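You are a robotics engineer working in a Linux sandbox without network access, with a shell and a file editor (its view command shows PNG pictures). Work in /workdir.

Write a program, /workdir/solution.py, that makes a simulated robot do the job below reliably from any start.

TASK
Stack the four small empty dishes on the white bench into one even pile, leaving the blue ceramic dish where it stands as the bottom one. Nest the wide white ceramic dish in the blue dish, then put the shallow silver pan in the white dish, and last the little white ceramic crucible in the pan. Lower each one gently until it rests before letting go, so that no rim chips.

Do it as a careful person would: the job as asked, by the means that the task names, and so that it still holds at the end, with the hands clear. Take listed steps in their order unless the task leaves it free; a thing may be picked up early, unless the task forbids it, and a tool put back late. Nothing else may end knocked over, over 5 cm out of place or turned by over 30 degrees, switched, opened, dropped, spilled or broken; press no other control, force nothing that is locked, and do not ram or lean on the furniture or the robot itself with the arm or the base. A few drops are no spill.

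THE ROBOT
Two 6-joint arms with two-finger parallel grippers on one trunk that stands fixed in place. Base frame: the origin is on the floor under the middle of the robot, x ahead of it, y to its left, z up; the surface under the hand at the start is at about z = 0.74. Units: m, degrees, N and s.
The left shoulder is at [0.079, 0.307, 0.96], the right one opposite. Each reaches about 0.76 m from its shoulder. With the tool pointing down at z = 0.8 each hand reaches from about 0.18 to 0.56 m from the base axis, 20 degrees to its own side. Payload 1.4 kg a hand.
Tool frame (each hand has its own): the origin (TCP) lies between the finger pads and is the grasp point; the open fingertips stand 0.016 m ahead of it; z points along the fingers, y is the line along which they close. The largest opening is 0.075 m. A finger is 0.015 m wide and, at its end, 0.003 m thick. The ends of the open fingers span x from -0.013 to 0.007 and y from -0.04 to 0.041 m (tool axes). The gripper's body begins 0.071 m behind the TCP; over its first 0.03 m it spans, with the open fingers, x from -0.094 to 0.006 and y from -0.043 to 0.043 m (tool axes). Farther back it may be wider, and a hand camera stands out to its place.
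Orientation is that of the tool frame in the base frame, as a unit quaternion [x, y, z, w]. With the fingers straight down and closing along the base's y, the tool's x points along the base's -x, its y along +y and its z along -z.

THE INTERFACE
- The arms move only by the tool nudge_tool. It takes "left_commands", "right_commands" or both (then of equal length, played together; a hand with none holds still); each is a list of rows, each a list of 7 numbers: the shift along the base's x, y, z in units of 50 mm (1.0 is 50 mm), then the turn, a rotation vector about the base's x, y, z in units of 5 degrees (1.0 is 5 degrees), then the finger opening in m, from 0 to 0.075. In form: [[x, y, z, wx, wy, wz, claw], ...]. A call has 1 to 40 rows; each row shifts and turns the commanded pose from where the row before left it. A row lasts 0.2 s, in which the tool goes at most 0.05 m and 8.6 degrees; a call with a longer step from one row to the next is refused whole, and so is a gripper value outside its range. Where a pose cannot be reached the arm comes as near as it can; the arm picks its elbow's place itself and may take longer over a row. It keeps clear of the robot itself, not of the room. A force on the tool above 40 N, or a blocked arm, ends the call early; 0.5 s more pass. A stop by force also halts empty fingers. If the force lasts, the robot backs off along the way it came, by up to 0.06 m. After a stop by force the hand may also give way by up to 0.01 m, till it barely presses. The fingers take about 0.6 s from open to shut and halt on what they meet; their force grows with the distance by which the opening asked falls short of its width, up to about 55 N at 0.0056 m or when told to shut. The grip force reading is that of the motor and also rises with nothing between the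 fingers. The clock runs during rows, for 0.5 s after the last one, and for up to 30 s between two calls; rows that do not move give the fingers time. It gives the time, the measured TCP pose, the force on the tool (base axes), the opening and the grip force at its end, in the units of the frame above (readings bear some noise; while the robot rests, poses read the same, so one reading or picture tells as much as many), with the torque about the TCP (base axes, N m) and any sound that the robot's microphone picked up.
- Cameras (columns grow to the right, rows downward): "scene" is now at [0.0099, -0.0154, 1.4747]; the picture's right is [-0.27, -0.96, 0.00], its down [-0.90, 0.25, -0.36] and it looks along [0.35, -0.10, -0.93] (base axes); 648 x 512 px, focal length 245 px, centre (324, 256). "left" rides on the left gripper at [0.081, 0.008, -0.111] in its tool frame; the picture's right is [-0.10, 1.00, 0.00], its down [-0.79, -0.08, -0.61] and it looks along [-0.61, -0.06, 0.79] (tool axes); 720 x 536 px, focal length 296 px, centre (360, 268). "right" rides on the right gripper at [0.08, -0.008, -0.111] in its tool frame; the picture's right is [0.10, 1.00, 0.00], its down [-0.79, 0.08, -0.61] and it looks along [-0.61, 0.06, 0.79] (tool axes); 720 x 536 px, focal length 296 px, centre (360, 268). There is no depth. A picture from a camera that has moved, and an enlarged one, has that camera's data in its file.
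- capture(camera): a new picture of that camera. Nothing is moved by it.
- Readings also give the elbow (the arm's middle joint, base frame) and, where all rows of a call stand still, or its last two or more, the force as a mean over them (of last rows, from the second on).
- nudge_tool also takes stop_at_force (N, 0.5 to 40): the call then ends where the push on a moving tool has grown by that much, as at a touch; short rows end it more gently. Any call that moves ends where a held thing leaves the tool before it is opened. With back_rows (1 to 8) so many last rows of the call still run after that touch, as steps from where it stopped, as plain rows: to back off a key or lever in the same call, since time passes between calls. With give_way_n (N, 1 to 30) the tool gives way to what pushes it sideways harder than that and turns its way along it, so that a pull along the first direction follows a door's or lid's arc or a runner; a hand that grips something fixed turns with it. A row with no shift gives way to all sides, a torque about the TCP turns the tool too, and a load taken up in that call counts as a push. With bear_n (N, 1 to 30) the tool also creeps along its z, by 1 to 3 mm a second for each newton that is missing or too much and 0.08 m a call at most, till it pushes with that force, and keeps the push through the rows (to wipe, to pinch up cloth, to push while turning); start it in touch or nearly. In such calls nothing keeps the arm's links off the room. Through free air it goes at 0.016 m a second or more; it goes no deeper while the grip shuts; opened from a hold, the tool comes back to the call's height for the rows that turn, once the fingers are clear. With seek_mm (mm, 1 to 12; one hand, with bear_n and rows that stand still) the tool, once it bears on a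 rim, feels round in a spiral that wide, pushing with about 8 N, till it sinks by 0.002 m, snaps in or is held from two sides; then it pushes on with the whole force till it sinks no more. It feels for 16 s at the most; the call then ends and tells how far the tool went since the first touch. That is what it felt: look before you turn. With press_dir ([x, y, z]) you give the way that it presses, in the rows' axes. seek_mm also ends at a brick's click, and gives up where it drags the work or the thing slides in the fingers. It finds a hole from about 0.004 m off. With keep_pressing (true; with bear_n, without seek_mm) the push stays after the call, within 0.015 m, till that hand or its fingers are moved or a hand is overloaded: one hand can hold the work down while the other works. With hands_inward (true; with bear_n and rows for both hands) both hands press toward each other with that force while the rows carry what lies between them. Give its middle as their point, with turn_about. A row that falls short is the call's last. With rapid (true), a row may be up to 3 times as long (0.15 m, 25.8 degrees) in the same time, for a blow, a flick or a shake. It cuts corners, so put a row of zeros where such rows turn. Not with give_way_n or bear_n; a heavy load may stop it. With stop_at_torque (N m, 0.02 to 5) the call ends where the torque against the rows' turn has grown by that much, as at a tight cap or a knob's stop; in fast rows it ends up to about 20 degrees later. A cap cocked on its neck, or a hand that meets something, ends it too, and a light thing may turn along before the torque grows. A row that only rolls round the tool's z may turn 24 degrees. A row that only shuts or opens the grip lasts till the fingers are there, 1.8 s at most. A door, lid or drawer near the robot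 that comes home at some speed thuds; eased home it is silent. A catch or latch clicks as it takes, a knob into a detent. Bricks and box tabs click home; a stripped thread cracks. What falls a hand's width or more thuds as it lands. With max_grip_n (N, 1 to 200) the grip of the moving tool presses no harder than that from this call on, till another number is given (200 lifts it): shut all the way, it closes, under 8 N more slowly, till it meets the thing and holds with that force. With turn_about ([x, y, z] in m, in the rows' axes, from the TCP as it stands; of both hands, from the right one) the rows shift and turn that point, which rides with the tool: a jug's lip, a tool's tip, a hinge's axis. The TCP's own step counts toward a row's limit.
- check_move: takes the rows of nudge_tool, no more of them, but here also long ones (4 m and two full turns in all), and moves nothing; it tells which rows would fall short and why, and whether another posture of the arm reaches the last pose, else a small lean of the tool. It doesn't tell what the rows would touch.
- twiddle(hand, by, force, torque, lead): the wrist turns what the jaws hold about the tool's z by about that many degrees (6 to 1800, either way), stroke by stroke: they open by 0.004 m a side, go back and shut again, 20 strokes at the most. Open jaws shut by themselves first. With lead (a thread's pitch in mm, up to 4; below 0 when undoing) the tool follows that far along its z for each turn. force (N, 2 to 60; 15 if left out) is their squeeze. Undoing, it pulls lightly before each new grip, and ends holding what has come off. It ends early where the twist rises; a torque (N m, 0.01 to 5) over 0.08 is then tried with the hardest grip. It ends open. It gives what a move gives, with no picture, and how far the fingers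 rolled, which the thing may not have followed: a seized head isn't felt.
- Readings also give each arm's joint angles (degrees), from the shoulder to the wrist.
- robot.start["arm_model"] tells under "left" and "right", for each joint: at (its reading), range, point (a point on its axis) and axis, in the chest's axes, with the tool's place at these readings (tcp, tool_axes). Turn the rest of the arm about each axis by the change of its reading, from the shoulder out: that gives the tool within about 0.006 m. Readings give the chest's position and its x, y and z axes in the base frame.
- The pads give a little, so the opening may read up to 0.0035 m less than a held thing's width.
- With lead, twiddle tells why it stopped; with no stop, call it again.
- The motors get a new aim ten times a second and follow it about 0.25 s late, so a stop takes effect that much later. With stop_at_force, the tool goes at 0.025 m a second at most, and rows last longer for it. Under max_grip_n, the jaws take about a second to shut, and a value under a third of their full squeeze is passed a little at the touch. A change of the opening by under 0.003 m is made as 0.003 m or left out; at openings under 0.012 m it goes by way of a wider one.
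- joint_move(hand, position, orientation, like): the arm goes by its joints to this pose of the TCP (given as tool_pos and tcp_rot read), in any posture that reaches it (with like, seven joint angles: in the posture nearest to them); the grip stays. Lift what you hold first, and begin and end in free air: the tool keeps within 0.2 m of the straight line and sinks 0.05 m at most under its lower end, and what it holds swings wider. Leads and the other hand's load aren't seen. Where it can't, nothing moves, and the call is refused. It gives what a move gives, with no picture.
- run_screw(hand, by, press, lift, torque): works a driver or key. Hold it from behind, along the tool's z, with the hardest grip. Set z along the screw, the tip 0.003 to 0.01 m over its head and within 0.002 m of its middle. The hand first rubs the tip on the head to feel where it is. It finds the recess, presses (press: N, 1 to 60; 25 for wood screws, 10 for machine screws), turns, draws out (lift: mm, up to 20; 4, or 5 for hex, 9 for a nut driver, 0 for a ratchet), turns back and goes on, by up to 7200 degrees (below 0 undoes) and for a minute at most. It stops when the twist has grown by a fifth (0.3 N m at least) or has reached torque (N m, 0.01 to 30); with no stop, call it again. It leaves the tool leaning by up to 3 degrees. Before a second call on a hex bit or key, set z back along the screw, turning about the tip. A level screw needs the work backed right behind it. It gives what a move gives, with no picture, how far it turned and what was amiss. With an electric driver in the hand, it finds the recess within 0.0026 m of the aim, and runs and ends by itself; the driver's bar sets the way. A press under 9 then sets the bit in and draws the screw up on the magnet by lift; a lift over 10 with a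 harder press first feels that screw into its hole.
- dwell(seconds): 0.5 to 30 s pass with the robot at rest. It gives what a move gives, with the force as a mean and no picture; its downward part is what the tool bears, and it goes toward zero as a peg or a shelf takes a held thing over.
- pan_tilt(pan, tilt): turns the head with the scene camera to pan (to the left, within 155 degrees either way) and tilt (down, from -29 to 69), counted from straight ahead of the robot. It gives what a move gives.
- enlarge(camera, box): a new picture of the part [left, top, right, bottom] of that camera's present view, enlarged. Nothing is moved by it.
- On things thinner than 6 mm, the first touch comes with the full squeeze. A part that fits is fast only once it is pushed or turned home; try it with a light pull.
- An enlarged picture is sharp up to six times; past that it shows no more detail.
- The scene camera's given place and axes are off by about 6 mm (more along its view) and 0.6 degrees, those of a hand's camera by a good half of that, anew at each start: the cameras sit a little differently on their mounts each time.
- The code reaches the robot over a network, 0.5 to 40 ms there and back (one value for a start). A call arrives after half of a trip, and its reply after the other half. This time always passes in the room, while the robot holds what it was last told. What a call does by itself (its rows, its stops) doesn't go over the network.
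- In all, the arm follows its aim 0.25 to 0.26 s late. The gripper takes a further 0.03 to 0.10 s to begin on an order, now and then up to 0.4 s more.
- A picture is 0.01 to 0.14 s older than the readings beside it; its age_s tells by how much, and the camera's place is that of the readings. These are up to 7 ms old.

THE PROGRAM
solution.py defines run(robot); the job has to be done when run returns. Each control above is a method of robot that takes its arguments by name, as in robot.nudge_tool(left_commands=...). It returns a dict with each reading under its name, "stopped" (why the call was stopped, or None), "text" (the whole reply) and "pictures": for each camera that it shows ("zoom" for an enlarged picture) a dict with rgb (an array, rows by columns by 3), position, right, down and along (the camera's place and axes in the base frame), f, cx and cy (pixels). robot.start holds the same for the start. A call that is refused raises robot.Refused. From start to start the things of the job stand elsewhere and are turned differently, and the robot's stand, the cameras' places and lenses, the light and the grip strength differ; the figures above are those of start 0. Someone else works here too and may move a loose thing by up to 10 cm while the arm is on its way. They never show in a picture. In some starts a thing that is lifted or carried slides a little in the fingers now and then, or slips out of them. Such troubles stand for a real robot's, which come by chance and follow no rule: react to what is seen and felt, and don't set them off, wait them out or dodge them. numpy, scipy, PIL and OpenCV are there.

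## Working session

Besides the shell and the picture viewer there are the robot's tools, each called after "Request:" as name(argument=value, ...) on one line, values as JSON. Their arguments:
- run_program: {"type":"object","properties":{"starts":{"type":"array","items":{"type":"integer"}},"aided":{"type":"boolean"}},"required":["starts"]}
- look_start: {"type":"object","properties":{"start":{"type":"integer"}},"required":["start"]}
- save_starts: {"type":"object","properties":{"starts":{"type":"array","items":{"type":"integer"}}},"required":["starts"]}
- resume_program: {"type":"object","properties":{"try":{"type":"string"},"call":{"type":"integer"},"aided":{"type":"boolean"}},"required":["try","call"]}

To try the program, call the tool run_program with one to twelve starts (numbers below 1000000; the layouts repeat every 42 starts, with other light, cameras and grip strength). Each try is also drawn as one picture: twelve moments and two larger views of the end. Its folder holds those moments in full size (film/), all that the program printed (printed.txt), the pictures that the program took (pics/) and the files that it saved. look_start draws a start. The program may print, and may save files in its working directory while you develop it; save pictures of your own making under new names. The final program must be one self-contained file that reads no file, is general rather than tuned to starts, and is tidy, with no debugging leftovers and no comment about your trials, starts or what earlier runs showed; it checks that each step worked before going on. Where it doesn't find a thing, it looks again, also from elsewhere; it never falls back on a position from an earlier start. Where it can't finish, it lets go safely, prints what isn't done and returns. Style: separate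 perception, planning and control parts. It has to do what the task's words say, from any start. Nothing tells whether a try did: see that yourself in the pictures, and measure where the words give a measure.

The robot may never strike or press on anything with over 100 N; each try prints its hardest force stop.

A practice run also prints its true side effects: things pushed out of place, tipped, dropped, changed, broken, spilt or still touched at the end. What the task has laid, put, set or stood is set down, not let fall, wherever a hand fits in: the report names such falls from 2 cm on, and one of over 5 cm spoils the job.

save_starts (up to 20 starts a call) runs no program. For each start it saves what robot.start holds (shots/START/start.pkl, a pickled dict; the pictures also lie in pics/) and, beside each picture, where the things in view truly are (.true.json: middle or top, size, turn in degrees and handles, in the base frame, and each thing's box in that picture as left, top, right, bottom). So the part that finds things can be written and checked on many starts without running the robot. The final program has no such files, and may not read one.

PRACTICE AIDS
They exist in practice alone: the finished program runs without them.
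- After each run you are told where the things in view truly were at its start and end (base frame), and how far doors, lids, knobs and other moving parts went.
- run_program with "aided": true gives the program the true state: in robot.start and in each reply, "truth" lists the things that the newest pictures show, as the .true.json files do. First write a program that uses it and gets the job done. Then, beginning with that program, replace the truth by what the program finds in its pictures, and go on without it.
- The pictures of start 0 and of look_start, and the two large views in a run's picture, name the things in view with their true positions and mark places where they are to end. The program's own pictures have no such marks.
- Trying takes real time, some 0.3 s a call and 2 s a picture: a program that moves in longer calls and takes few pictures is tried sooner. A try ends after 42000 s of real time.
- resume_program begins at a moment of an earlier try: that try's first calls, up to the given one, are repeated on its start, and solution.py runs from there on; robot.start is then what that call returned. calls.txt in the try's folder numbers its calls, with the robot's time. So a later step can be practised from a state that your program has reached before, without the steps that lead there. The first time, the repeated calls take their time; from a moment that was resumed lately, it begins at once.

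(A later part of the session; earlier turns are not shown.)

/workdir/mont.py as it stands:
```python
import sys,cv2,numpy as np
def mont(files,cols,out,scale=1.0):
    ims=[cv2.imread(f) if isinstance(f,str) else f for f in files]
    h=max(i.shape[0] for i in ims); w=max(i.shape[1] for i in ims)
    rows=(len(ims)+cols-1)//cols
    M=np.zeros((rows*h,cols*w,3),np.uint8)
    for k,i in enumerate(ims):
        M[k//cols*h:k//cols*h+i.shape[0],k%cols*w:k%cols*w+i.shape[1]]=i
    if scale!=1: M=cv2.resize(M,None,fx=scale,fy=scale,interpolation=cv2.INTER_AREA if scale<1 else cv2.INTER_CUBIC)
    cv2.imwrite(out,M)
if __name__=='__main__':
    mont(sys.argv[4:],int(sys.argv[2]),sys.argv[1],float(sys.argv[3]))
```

View /workdir/v/a.png

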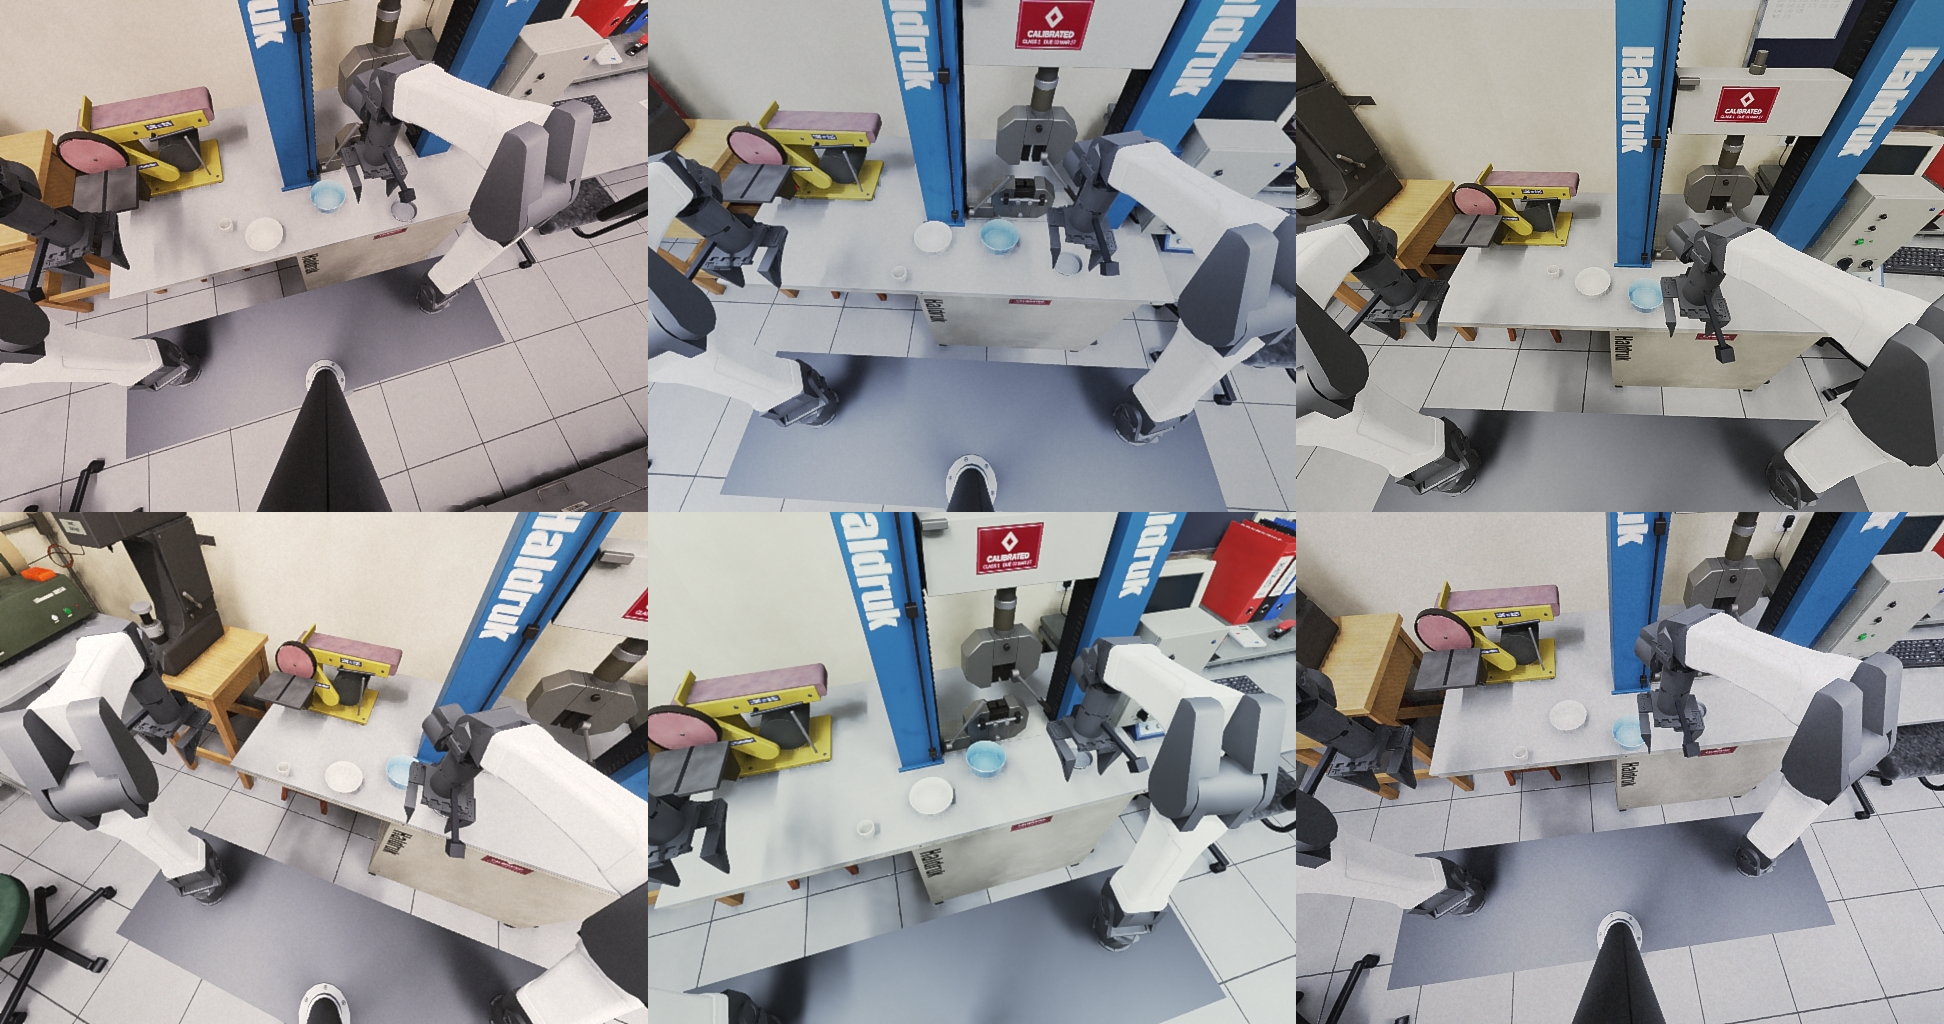

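View /workdir/v/b.png

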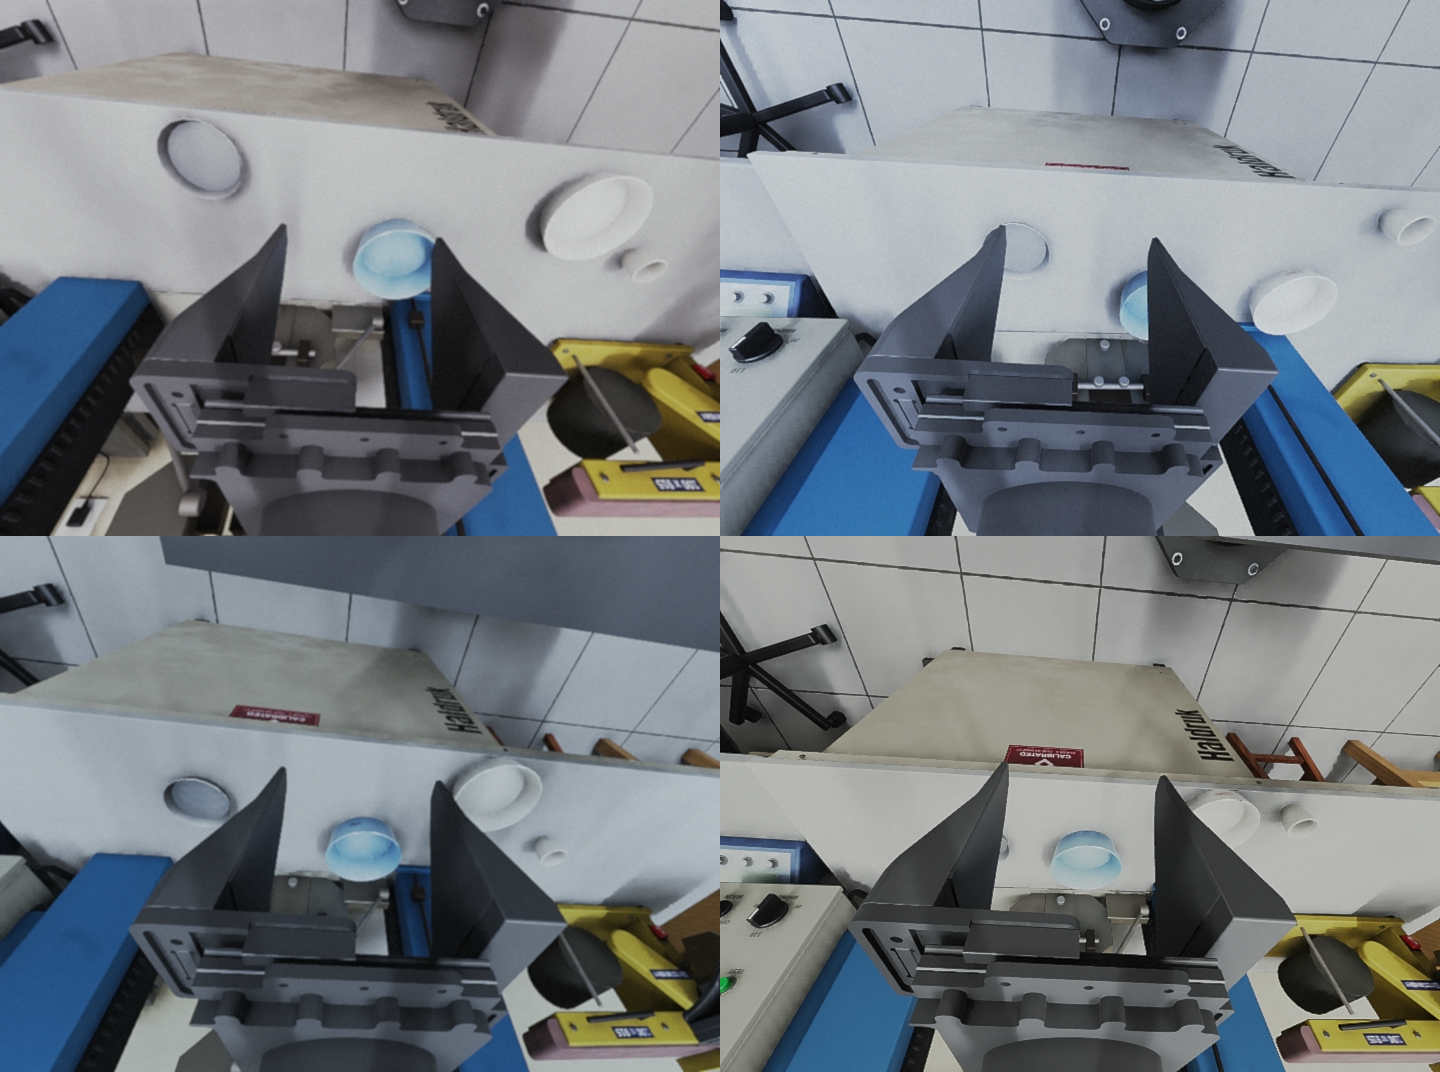

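Request:
look_start(start=24)

```text
t: 0.0
left_tool_pos: [0.272, 0.0316, 0.9965]
left_tcp_rot: [0.001, 1.0, 0.0, 0.004]
left_ft_force: [-0.1, 0.4, -0.2]
left_ft_torque: [-0.03, -0.01, -0.03]
left_width: 0.0751
left_grip_force: 0.0
left_joint angles: [46.5, 22.1, 0.0, 74.2, 83.4, 90.4, 46.4]
left_elbow: [0.1419, 0.213, 1.2051]
right_tool_pos: [0.3068, -0.2478, 1.0062]
right_tcp_rot: [0.001, 1.0, 0.004, 0.002]
right_ft_force: [-0.2, 0.5, -0.3]
right_ft_torque: [0.01, -0.01, 0.03]
right_width: 0.0751
right_grip_force: 0.1
right_joint angles: [9.9, 5.1, 0.0, 93.3, 81.4, 89.6, 10.0]
right_elbow: [0.103, -0.292, 1.223]
chest position: [-0.0, -0.0001, 0.9599]
chest axes: [[1.0, 0.0, 0.0], [0.0, 1.0, 0.0], [0.0, 0.0, 1.0]]
head pan, tilt: [-16.7, 48.6]
pictures: runs/004_start24/pics/000_scene.png, runs/004_start24/pics/000_right.png, runs/004_start24/pics/000_left.png
```

```bash
cd /workdir; cat > solution.py <<'E'
import numpy as np, os, time, sys
def proj(p,X):
    d=np.array(X)-p['position']; z=d@p['along']
    return p['cx']+p['f']*(d@p['right'])/z, p['cy']+p['f']*(d@p['down'])/z
def run(robot):
    print(os.getcwd(), os.path.exists('/workdir/mont.py'), os.cpu_count(), [m for m in dir(robot) if not m.startswith('_')])
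    s=robot.start
    print(s['truth'][:4])
    T={t['name']:t for t in s['truth']}
    for cam in ['scene','right']:
      for n in ['rinsing dish','etching dish','weighing pan','crucible']:
        u,v=proj(s['pictures'][cam],T[n]['centre'])
        h=30 if cam=='scene' else 70
        r=robot.enlarge(camera=cam,box=[int(u-h),int(v-h),int(u+h),int(v+h)])
        p=r['pictures']['zoom']
        print(n,{k:(v if k!='rgb' else v.shape) for k,v in p.items()}, list(r.keys()))
    print(r['text'])
    r=robot.nudge_tool(right_commands=[[0,0,-0.2,0,0,0,0.03]]*5)
    print(r['text'],list(r['pictures'].keys()))
    r=robot.check_move(right_commands=[[8,0,-3,0,0,0,0.03]])
    print(r)
    r=robot.capture(camera='right')
    print(r['text'],list(r['pictures'].keys()))
    r=robot.dwell(seconds=0.5)
    print(r['text'],list(r['pictures'].keys()))
    r=robot.pan_tilt(pan=0,tilt=55)
    print(r['text'],list(r['pictures'].keys()))
E
```

```text
(no output)
```

Request:
run_program(starts=[0], aided=true)

```text
start 0: the program ran to its end; ended at 4 s after 13 calls; force stops 0; side effects: none; picture: runs/005_start0/film.png
truly, at the start (base frame, m): etching dish middle [0.402, 0.08, 0.755], turned 170.0 degrees; rinsing dish middle [0.486, -0.155, 0.76], turned -118.0 degrees; weighing pan middle [0.375, -0.393, 0.748], turned -153.0 degrees; crucible middle [0.465, 0.193, 0.76], turned 143.0 degrees; lower grip lever middle [0.592, -0.231, 0.872], turned to 0.0 degrees (shut 0.0, open 55.0); upper left grip jaw middle [0.638, -0.314, 0.995], slid to 0.0 (shut 0.0, open 0.003); upper right grip jaw middle [0.638, -0.345, 0.995], slid to 0.0 (shut 0.0, open 0.003); sanding disc middle [0.635, 0.445, 0.965], turned to 0.0 degrees (shut 0.0, open 360.0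); upper grip lever middle [0.592, -0.428, 0.922], turned to 0.0 degrees (shut 0.0, open 55.0); lower left grip jaw middle [0.638, -0.314, 0.859], slid to 0.0 (shut 0.0, open 0.003); belt sander power switch middle [0.67, 0.445, 0.799], turned to -0.0 degrees (shut 0.0, open 24.0); crosshead middle [0.642, -0.335, 1.219], slid to -0.0 (shut 0.0, open 0.28); belt tension lever middle [0.692, 0.255, 0.944], turned to -0.0 degrees (shut 0.0, open 40.0)
truly, at the end (base frame, m): etching dish middle [0.402, 0.08, 0.755], turned 170.0 degrees; rinsing dish middle [0.486, -0.155, 0.76], turned -118.0 degrees; weighing pan middle [0.375, -0.393, 0.748], turned -153.0 degrees; crucible middle [0.465, 0.193, 0.76], turned 143.0 degrees; lower grip lever middle [0.592, -0.231, 0.872], turned to 0.0 degrees (shut 0.0, open 55.0); upper left grip jaw middle [0.638, -0.314, 0.995], slid to 0.0 (shut 0.0, open 0.003); upper grip lever middle [0.592, -0.428, 0.922], turned to 0.0 degrees (shut 0.0, open 55.0); sanding disc middle [0.635, 0.445, 0.965], turned to 0.0 degrees (shut 0.0, open 360.0); upper right grip jaw middle [0.638, -0.345, 0.995], slid to 0.0 (shut 0.0, open 0.003); belt tension lever middle [0.692, 0.255, 0.944], turned to -0.0 degrees (shut 0.0, open 40.0); crosshead middle [0.642, -0.335, 1.219], slid to -0.0 (shut 0.0, open 0.28)
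truly, parts that move: lower grip lever turns from 0 (shut) to 55 (open) degrees: 0 at the start, 0 to 0 on the way, 0 at the end; upper left grip jaw slides from 0 (shut) to 3 (open) mm: 0 at the start, 0 to 0 on the way, 0 at the end; upper right grip jaw slides from 0 (shut) to 3 (open) mm: 0 at the start, 0 to 0 on the way, 0 at the end; sanding disc turns from 0 (shut) to 360 (open) degrees: 0 at the start, 0 to 0 on the way, 0 at the end; upper grip lever turns from 0 (shut) to 55 (open) degrees: 0 at the start, 0 to 0 on the way, 0 at the end; lower left grip jaw slides from 0 (shut) to 3 (open) mm: 0 at the start, 0 to 0 on the way, 0 at the end; belt sander power switch turns from 0 (shut) to 24 (open) degrees: -0 at the start, -0 to -0 on the way, -0 at the end; crosshead slides from 0 (shut) to 280 (open) mm: -0 at the start, -0 to -0 on the way, -0 at the end
now': 0.0, 'shut_open': [0.0, 55.0]}, {'name': 'sanding disc', 'centre': [0.635, 0.445, 0.965], 'moves': 'turns', 'axis': [-1.0, 0.0, 0.0], 'pivot': [0.635, 0.445, 0.965], 'now': 0.0, 'shut_open': [0.0, 360.0]}, {'name': 'upper right grip jaw', 'centre': [0.638, -0.345, 0.995], 'moves': 'slides', 'axis': [0.0, 1.0, 0.0], 'now': 0.0, 'shut_open': [0.0, 0.003]}, {'name': 'belt sander power switch', 'centre': [0.67, 0.445, 0.799], 'handles': [[0.665, 0.445, 0.798]], 'moves': 'turns', 'axis': [0.0, 1.0, 0.0], 'pivot': [0.675, 0.445, 0.8], 'now': -0.0, 'shut_open': [0.0, 24.0]}, {'name': 'belt tension lever', 'centre': [0.692, 0.255, 0.944], 'handles': [[0.694, 0.21, 0.947]], 'moves': 'turns', 'axis': [-1.0, 0.0, 0.0], 'pivot': [0.69, 0.31, 0.94], 'now': -0.0, 'shut_open': [0.0, 40.0]}, {'name': 'crosshead', 'centre': [0.642, -0.335, 1.219], 'moves': 'slides', 'axis': [0.0, 0.0, 1.0], 'now': -0.0, 'shut_open':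 [0.0, 0.28]}], 'pictures': {}}
taken ['right']
t: 3.0
left_tool_pos: [0.2977, 0.4037, 0.9691]
left_tcp_rot: [-0.001, 1.0, 0.004, -0.003]
left_ft_force: [0.0, 0.0, -1.2]
left_mean force: [-0.3, 0.07, -0.26]
left_ft_torque: [-0.01, -0.01, -0.02]
left_width: 0.075
left_grip_force: 0.0
left_joint angles: [-19.9, 6.3, 0.0, 100.5, 73.4, 90.6, -19.7]
left_elbow: [0.1059, 0.3171, 1.222]
right_tool_pos: [0.3237, -0.2249, 0.9252]
right_tcp_rot: [0.001, 1.0, 0.004, 0.005]
right_ft_force: [-0.5, -0.3, 1.5]
right_mean force: [0.07, -0.02, 1.35]
right_ft_torque: [-0.01, 0.02, 0.0]
right_width: 0.0304
right_grip_force: 0.1
right_joint angles: [13.5, 10.4, 0.0, 105.7, 63.3, 89.7, 13.6]
right_elbow: [0.1259, -0.284, 1.22]
chest position: [-0.0002, 0.0001, 0.9598]
chest axes: [[1.0, 0.0, 0.0], [0.0, 1.0, 0.0], [0.0, 0.0, 1.0]]
head pan, tilt: [-15.4, 68.8] []
t: 4.2
left_tool_pos: [0.2977, 0.4037, 0.9691]
left_tcp_rot: [-0.001, 1.0, 0.004, -0.003]
left_ft_force: [0.3, 0.0, -0.9]
left_ft_torque: [-0.02, 0.0, 0.03]
left_width: 0.075
left_grip_force: 0.1
left_joint angles: [-19.9, 6.3, 0.0, 100.5, 73.4, 90.6, -19.7]
left_elbow: [0.1059, 0.3171, 1.222]
right_tool_pos: [0.3236, -0.2249, 0.9252]
right_tcp_rot: [0.001, 1.0, 0.004, 0.005]
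right_ft_force: [0.1, -0.7, 1.1]
right_ft_torque: [-0.02, 0.03, 0.01]
right_width: 0.0304
right_grip_force: 0.1
right_joint angles: [13.5, 10.4, 0.0, 105.7, 63.3, 89.7, 13.6]
right_elbow: [0.1259, -0.284, 1.22]
chest position: [-0.0002, 0.0001, 0.9598]
chest axes: [[1.0, 0.0, 0.0], [0.0, 1.0, 0.0], [0.0, 0.0, 1.0]]
head pan, tilt: [0.0, 55.0] []
```

```bash
cd /workdir; ls -R runs/005_start0; cut -c1-900 runs/005_start0/printed.txt | head -70; cat runs/005_start0/calls.txt
```

```text
runs/005_start0:
calls.txt
film
film.png
pics
printed.txt
solution.py

runs/005_start0/film:
00_0s.png
01_0s.png
02_0s.png
03_0s.png
04_0s.png
05_0s.png
06_4s.png
07_4s.png
08_4s.png
09_4s.png
10_4s.png
11_4s.png

runs/005_start0/pics:
000_left.json
000_left.png
000_right.json
000_right.png
000_scene.json
000_scene.png
001_zoom.json
001_zoom.png
002_zoom.json
002_zoom.png
003_zoom.json
003_zoom.png
004_zoom.json
004_zoom.png
005_zoom.json
005_zoom.png
006_zoom.json
006_zoom.png
007_zoom.json
007_zoom.png
008_zoom.json
008_zoom.png
011_right.json
011_right.png
/workdir/runs/005_start0 True 2 ['Refused', 'start']
[{'name': 'etching dish', 'centre': [0.402, 0.08, 0.755], 'size': [0.12, 0.117, 0.031], 'yaw': 170.0, 'tilt': 0, 'foot_top_z': [0.74, 0.771]}, {'name': 'rinsing dish', 'centre': [0.486, -0.155, 0.76], 'size': [0.12, 0.117, 0.041], 'yaw': -118.0, 'tilt': 0, 'foot_top_z': [0.74, 0.781]}, {'name': 'weighing pan', 'centre': [0.375, -0.393, 0.748], 'size': [0.09, 0.09, 0.015], 'yaw': -153.0, 'tilt': 0, 'foot_top_z': [0.74, 0.755]}, {'name': 'crucible', 'centre': [0.465, 0.193, 0.76], 'size': [0.042, 0.042, 0.04], 'yaw': 143.0, 'tilt': 0, 'foot_top_z': [0.74, 0.78]}]
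rinsing dish {'position': array([ 0.0099, -0.0154,  1.4747]), 'right': array([-0.2663, -0.9639,  0.    ]), 'down': array([-0.8984,  0.2482, -0.3624]), 'along': array([ 0.3493, -0.0965, -0.932 ]), 'f': 2093.7, 'cx': 306.9, 'cy': 768.0, 'age_s': 0.046, 'rgb': (512, 648, 3)} ['stopped', 'text', '8.53 times; it has an f, cx and cy of its own', 'truth', 'pictures']
etching dish {'position': array([ 0.0099, -0.0154,  1.4747]), 'right': array([-0.2663, -0.9639,  0.    ]), 'down': array([-0.8984,  0.2482, -0.3624]), 'along': array([ 0.3493, -0.0965, -0.932 ]), 'f': 2093.7, 'cx': 844.5, 'cy': 435.2, 'age_s': 0.029, 'rgb': (512, 648, 3)} ['stopped', 'text', '8.53 times; it has an f, cx and cy of its own', 'truth', 'pictures']
weighing pan {'position': array([ 0.0099, -0.0154,  1.4747]), 'right': array([-0.2663, -0.9639,  0.    ]), 'down': array([-0.8984,  0.2482, -0.3624]), 'along': array([ 0.3493, -0.0965, -0.932 ]), 'f': 2093.7, 'cx': -333.1, 'cy': 657.1, 'age_s': 0.035, 'rgb': (512, 648, 3)} ['stopped', 'text', '8.53 times; it has an f, cx and cy of its own', 'truth', 'pictures']
crucible {'position': array([ 0.0099, -0.0154,  1.4747]), 'right': array([-0.2663, -0.9639,  0.    ]), 'down': array([-0.8984,  0.2482, -0.3624]), 'along': array([ 0.3493, -0.0965, -0.932 ]), 'f': 2093.7, 'cx': 1168.8, 'cy': 512.0, 'age_s': 0.042, 'rgb': (512, 648, 3)} ['stopped', 'text', '8.53 times; it has an f, cx and cy of its own', 'truth', 'pictures']
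rinsing dish {'position': array([ 0.2432, -0.2336,  1.0828]), 'right': array([-0.0963,  0.9953,  0.0048]), 'down': array([0.7875, 0.0732, 0.612 ]), 'along': array([ 0.6088,  0.0628, -0.7908]), 'f': 1131.4, 'cx': 214.5, 'cy': 271.8, 'age_s': 0.038, 'rgb': (536, 720, 3)} ['stopped', 'text', '3.83 times; it has an f, cx and cy of its own', 'truth', 'pictures']
etching dish {'position': array([ 0.2432, -0.2336,  1.0828]), 'right': array([-0.0963,  0.9953,  0.0048]), 'down': array([0.7875, 0.0732, 0.612 ]), 'along': array([ 0.6088,  0.0628, -0.7908]), 'f': 1131.4, 'cx': -528.2, 'cy': 428.8, 'age_s': 0.045, 'rgb': (536, 720, 3)} ['stopped', 'text', '3.83 times; it has an f, cx and cy of its own', 'truth', 'pictures']
weighing pan {'position': array([ 0.2432, -0.2336,  1.0828]), 'right': array([-0.0963,  0.9953,  0.0048]), 'down': array([0.7875, 0.0732, 0.612 ]), 'along': array([ 0.6088,  0.0628, -0.7908]), 'f': 1131.4, 'cx': 945.8, 'cy': 650.9, 'age_s': 0.028, 'rgb': (536, 720, 3)} ['stopped', 'text', '3.83 times; it has an f, cx and cy of its own', 'truth', 'pictures']
crucible {'position': array([ 0.2432, -0.2336,  1.0828]), 'right': array([-0.0963,  0.9953,  0.0049]), 'down': array([0.7875, 0.0732, 0.612 ]), 'along': array([ 0.6088,  0.0628, -0.7908]), 'f': 1131.4, 'cx': -658.3, 'cy': 245.0, 'age_s': 0.045, 'rgb': (536, 720, 3)} ['stopped', 'text', '3.83 times; it has an f, cx and cy of its own', 'truth', 'pictures']
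3.83 times; it has an f, cx and cy of its own
t: 1.9
left_tool_pos: [0.2977, 0.4037, 0.9691]
left_tcp_rot: [-0.001, 1.0, 0.004, -0.003]
left_ft_force: [-0.4, -0.5, -0.2]
left_ft_torque: [0.01, -0.02, 0.01]
left_width: 0.075
left_grip_force: 0.0
left_joint angles: [-19.9, 6.3, 0.0, 100.5, 73.4, 90.6, -19.7]
left_elbow: [0.1059, 0.3171, 1.222]
right_tool_pos: [0.3237, -0.2249, 0.9252]
right_tcp_rot: [0.001, 1.0, 0.004, 0.005]
right_ft_force: [0.0, -1.5, 2.4]
right_ft_torque: [0.0, 0.04, 0.05]
right_width: 0.0304
right_grip_force: 0.1
right_joint angles: [13.5, 10.4, 0.0, 105.7, 63.3, 89.7, 13.6]
right_elbow: [0.1259, -0.284, 1.22]
right joints allow a turn about the tool's z of: [110.0, -140.0]
chest position: [-0.0002, 0.0001, 0.9598]
chest axes: [[1.0, 0.0, 0.0], [0.0, 1.0, 0.0], [0.0, 0.0, 1.0]]
head pan, tilt: [-15.4, 68.8] []
{'stopped': None, 'text': 'right hand would fall short: row 1 (row 1: joint 4 at its end (1 is at the shoulder); short by 0.201 m and 0.0 degrees; no clear posture reaches the last pose from here)', 'right hand would fall short': 'row 1 (row 1: joint 4 at its end (1 is at the shoulder); short by 0.201 m and 0.0 degrees; no clear posture reaches the last pose from here)', 'truth': [{'name': 'etching dish', 'centre': [0.402, 0.08, 0.755], 'size': [0.12, 0.117, 0.031], 'yaw': 170.0, 'tilt': 0, 'foot_top_z': [0.74, 0.771]}, {'name': 'rinsing dish', 'centre': [0.486, -0.155, 0.76], 'size': [0.12, 0.117, 0.041], 'yaw': -118.0, 'tilt': 0, 'foot_top_z': [0.74, 0.781]}, {'name': 'weighing pan', 'centre': [0.375, -0.393, 0.748], 'size': [0.09, 0.09, 0.015], 'yaw': -153.0, 'tilt': 0, 'foot_top_z': [0.74, 0.755]}, {'name': 'crucible', 'centre': [0.465, 0.193, 0.76], 'size': [0.042, 0.042, 0.04], 'ya
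taken ['right']
t: 3.0
left_tool_pos: [0.2977, 0.4037, 0.9691]
left_tcp_rot: [-0.001, 1.0, 0.004, -0.003]
left_ft_force: [0.0, 0.0, -1.2]
left_mean force: [-0.3, 0.07, -0.26]
left_ft_torque: [-0.01, -0.01, -0.02]
left_width: 0.075
left_grip_force: 0.0
left_joint angles: [-19.9, 6.3, 0.0, 100.5, 73.4, 90.6, -19.7]
left_elbow: [0.1059, 0.3171, 1.222]
right_tool_pos: [0.3237, -0.2249, 0.9252]
right_tcp_rot: [0.001, 1.0, 0.004, 0.005]
right_ft_force: [-0.5, -0.3, 1.5]
right_mean force: [0.07, -0.02, 1.35]
right_ft_torque: [-0.01, 0.02, 0.0]
right_width: 0.0304
right_grip_force: 0.1
right_joint angles: [13.5, 10.4, 0.0, 105.7, 63.3, 89.7, 13.6]
right_elbow: [0.1259, -0.284, 1.22]
chest position: [-0.0002, 0.0001, 0.9598]
chest axes: [[1.0, 0.0, 0.0], [0.0, 1.0, 0.0], [0.0, 0.0, 1.0]]
head pan, tilt: [-15.4, 68.8] []
t: 4.2
left_tool_pos: [0.2977, 0.4037, 0.9691]
left_tcp_rot: [-0.001, 1.0, 0.004, -0.003]
left_ft_force: [0.3, 0.0, -0.9]
left_ft_torque: [-0.02, 0.0, 0.03]
left_width: 0.075
left_grip_force: 0.1
left_joint angles: [-19.9, 6.3, 0.0, 100.5, 73.4, 90.6, -19.7]
left_elbow: [0.1059, 0.3171, 1.222]
right_tool_pos: [0.3236, -0.2249, 0.9252]
right_tcp_rot: [0.001, 1.0, 0.004, 0.005]
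right_ft_force: [0.1, -0.7, 1.1]
right_ft_torque: [-0.02, 0.03, 0.01]
right_width: 0.0304
1 0.0 s enlarge
2 0.1 s enlarge
3 0.1 s enlarge
4 0.2 s enlarge
5 0.2 s enlarge
6 0.3 s enlarge
7 0.3 s enlarge
8 0.4 s enlarge
9 1.9 s nudge_tool
10 1.9 s check_move
11 2.0 s capture
12 3.0 s dwell
13 4.2 s pan_tilt
```

```bash
cd /workdir; python3 mont.py v/a.png 4 0.66 runs/005_start0/pics/00{1,2,3,4,5,6,7,8}_zoom.png
```

```text
(no output)
```

View /workdir/v/a.png

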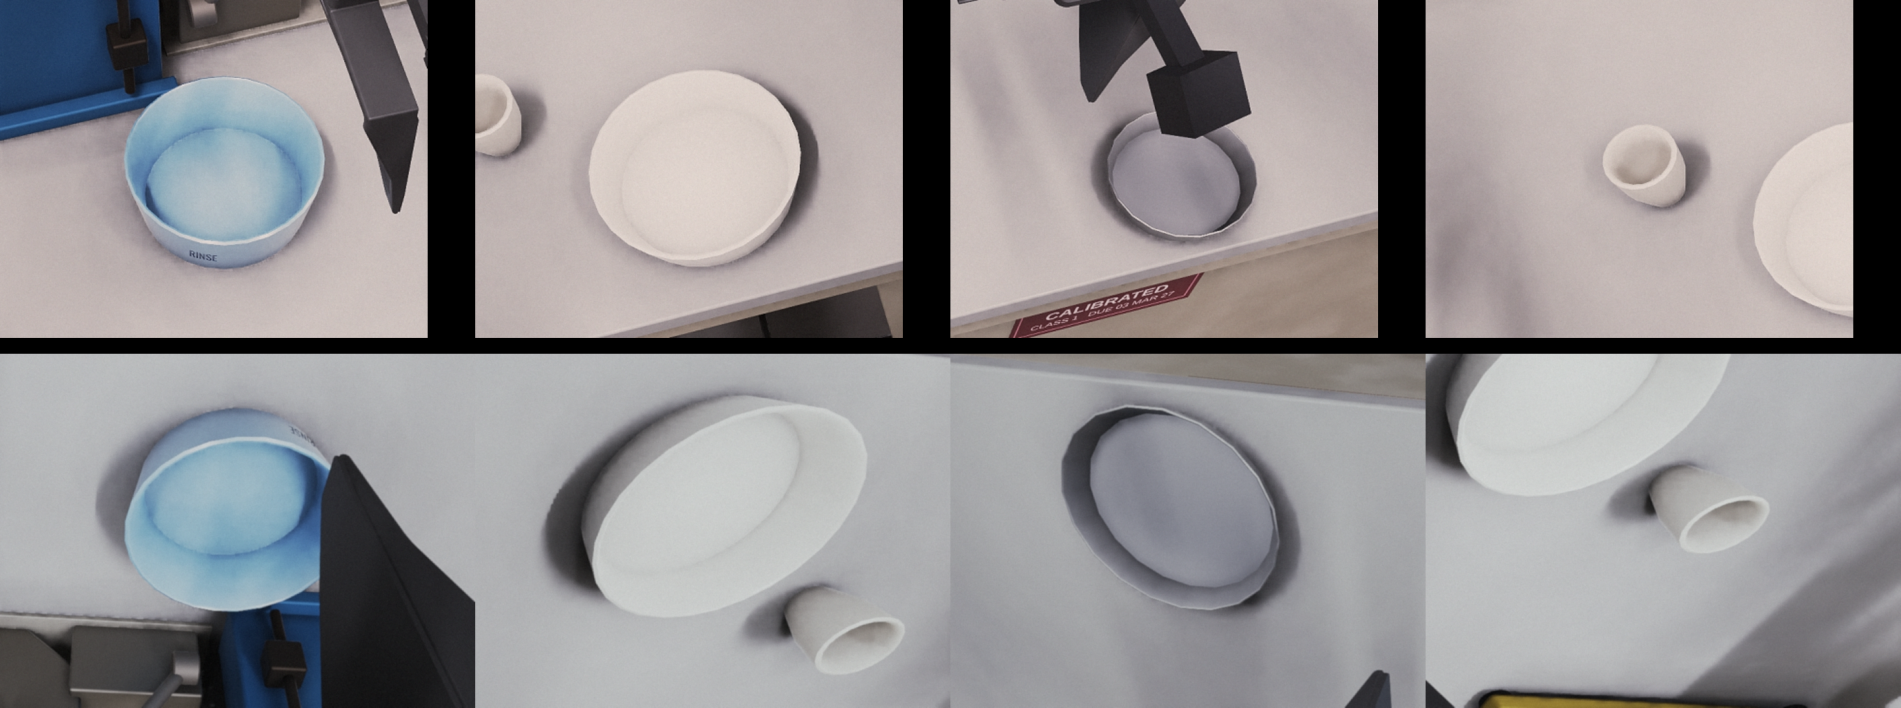

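View /workdir/runs/005_start0/film.png

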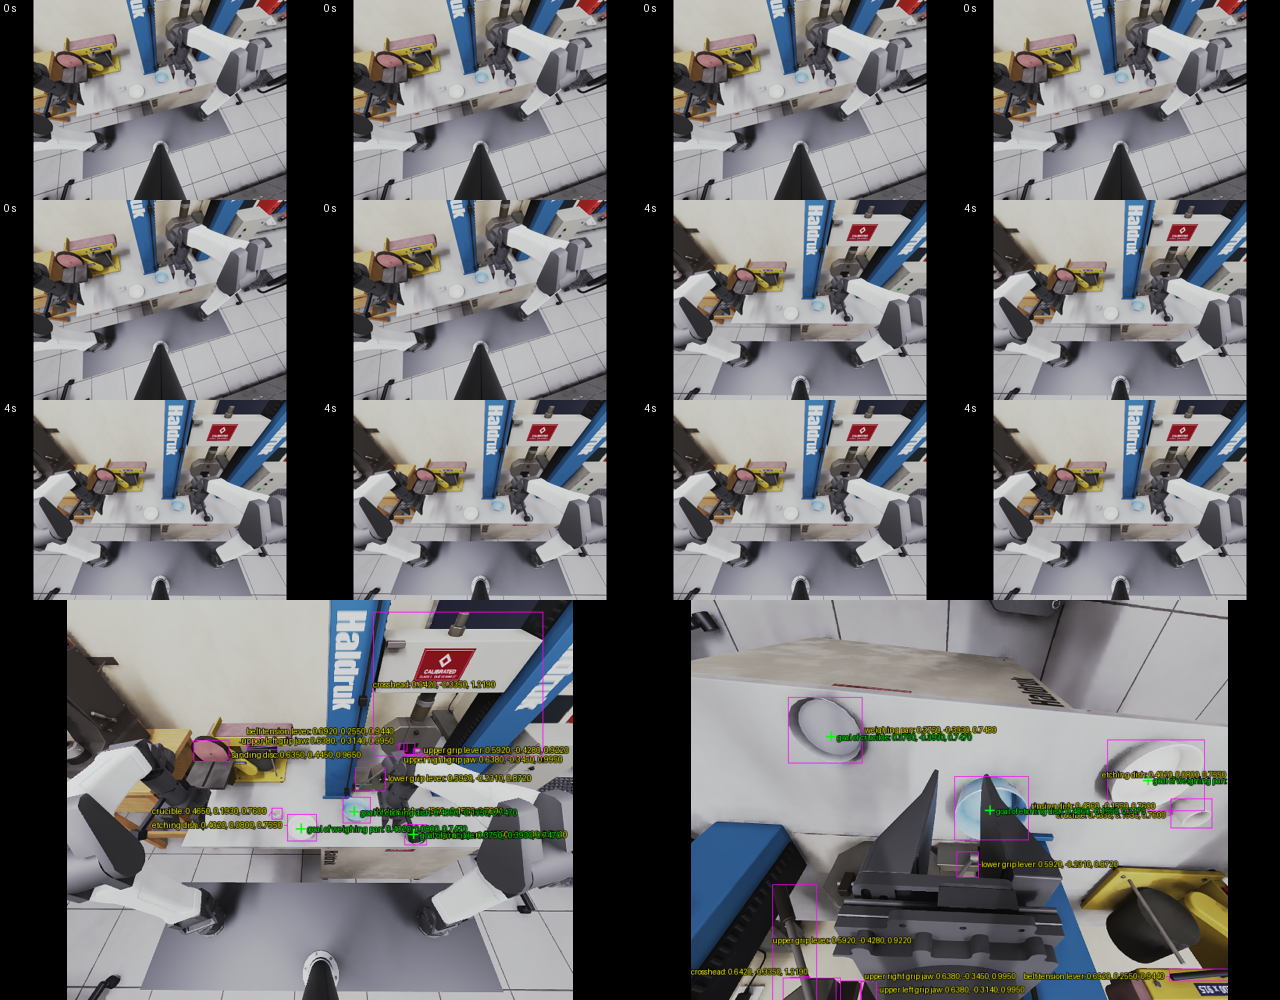

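```bash
cd /workdir; cat > st.py <<'E'
import cv2,numpy as np
from mont import mont
ims=[]
for k in [1,2,3,4]:
    im=cv2.imread(f'runs/005_start0/pics/00{k}_zoom.png').astype(np.float32)
    im=cv2.GaussianBlur(im,(0,0),1.0)
    b=cv2.GaussianBlur(im,(0,0),12)
    o=np.clip((im-b)*8+128,0,255).astype(np.uint8)
    ims.append(cv2.resize(o[70:430,130:530],None,fx=2,fy=2,interpolation=cv2.INTER_CUBIC))
mont(ims,2,'v/a.png')
E
python3 st.py
```

```text
(no output)
```

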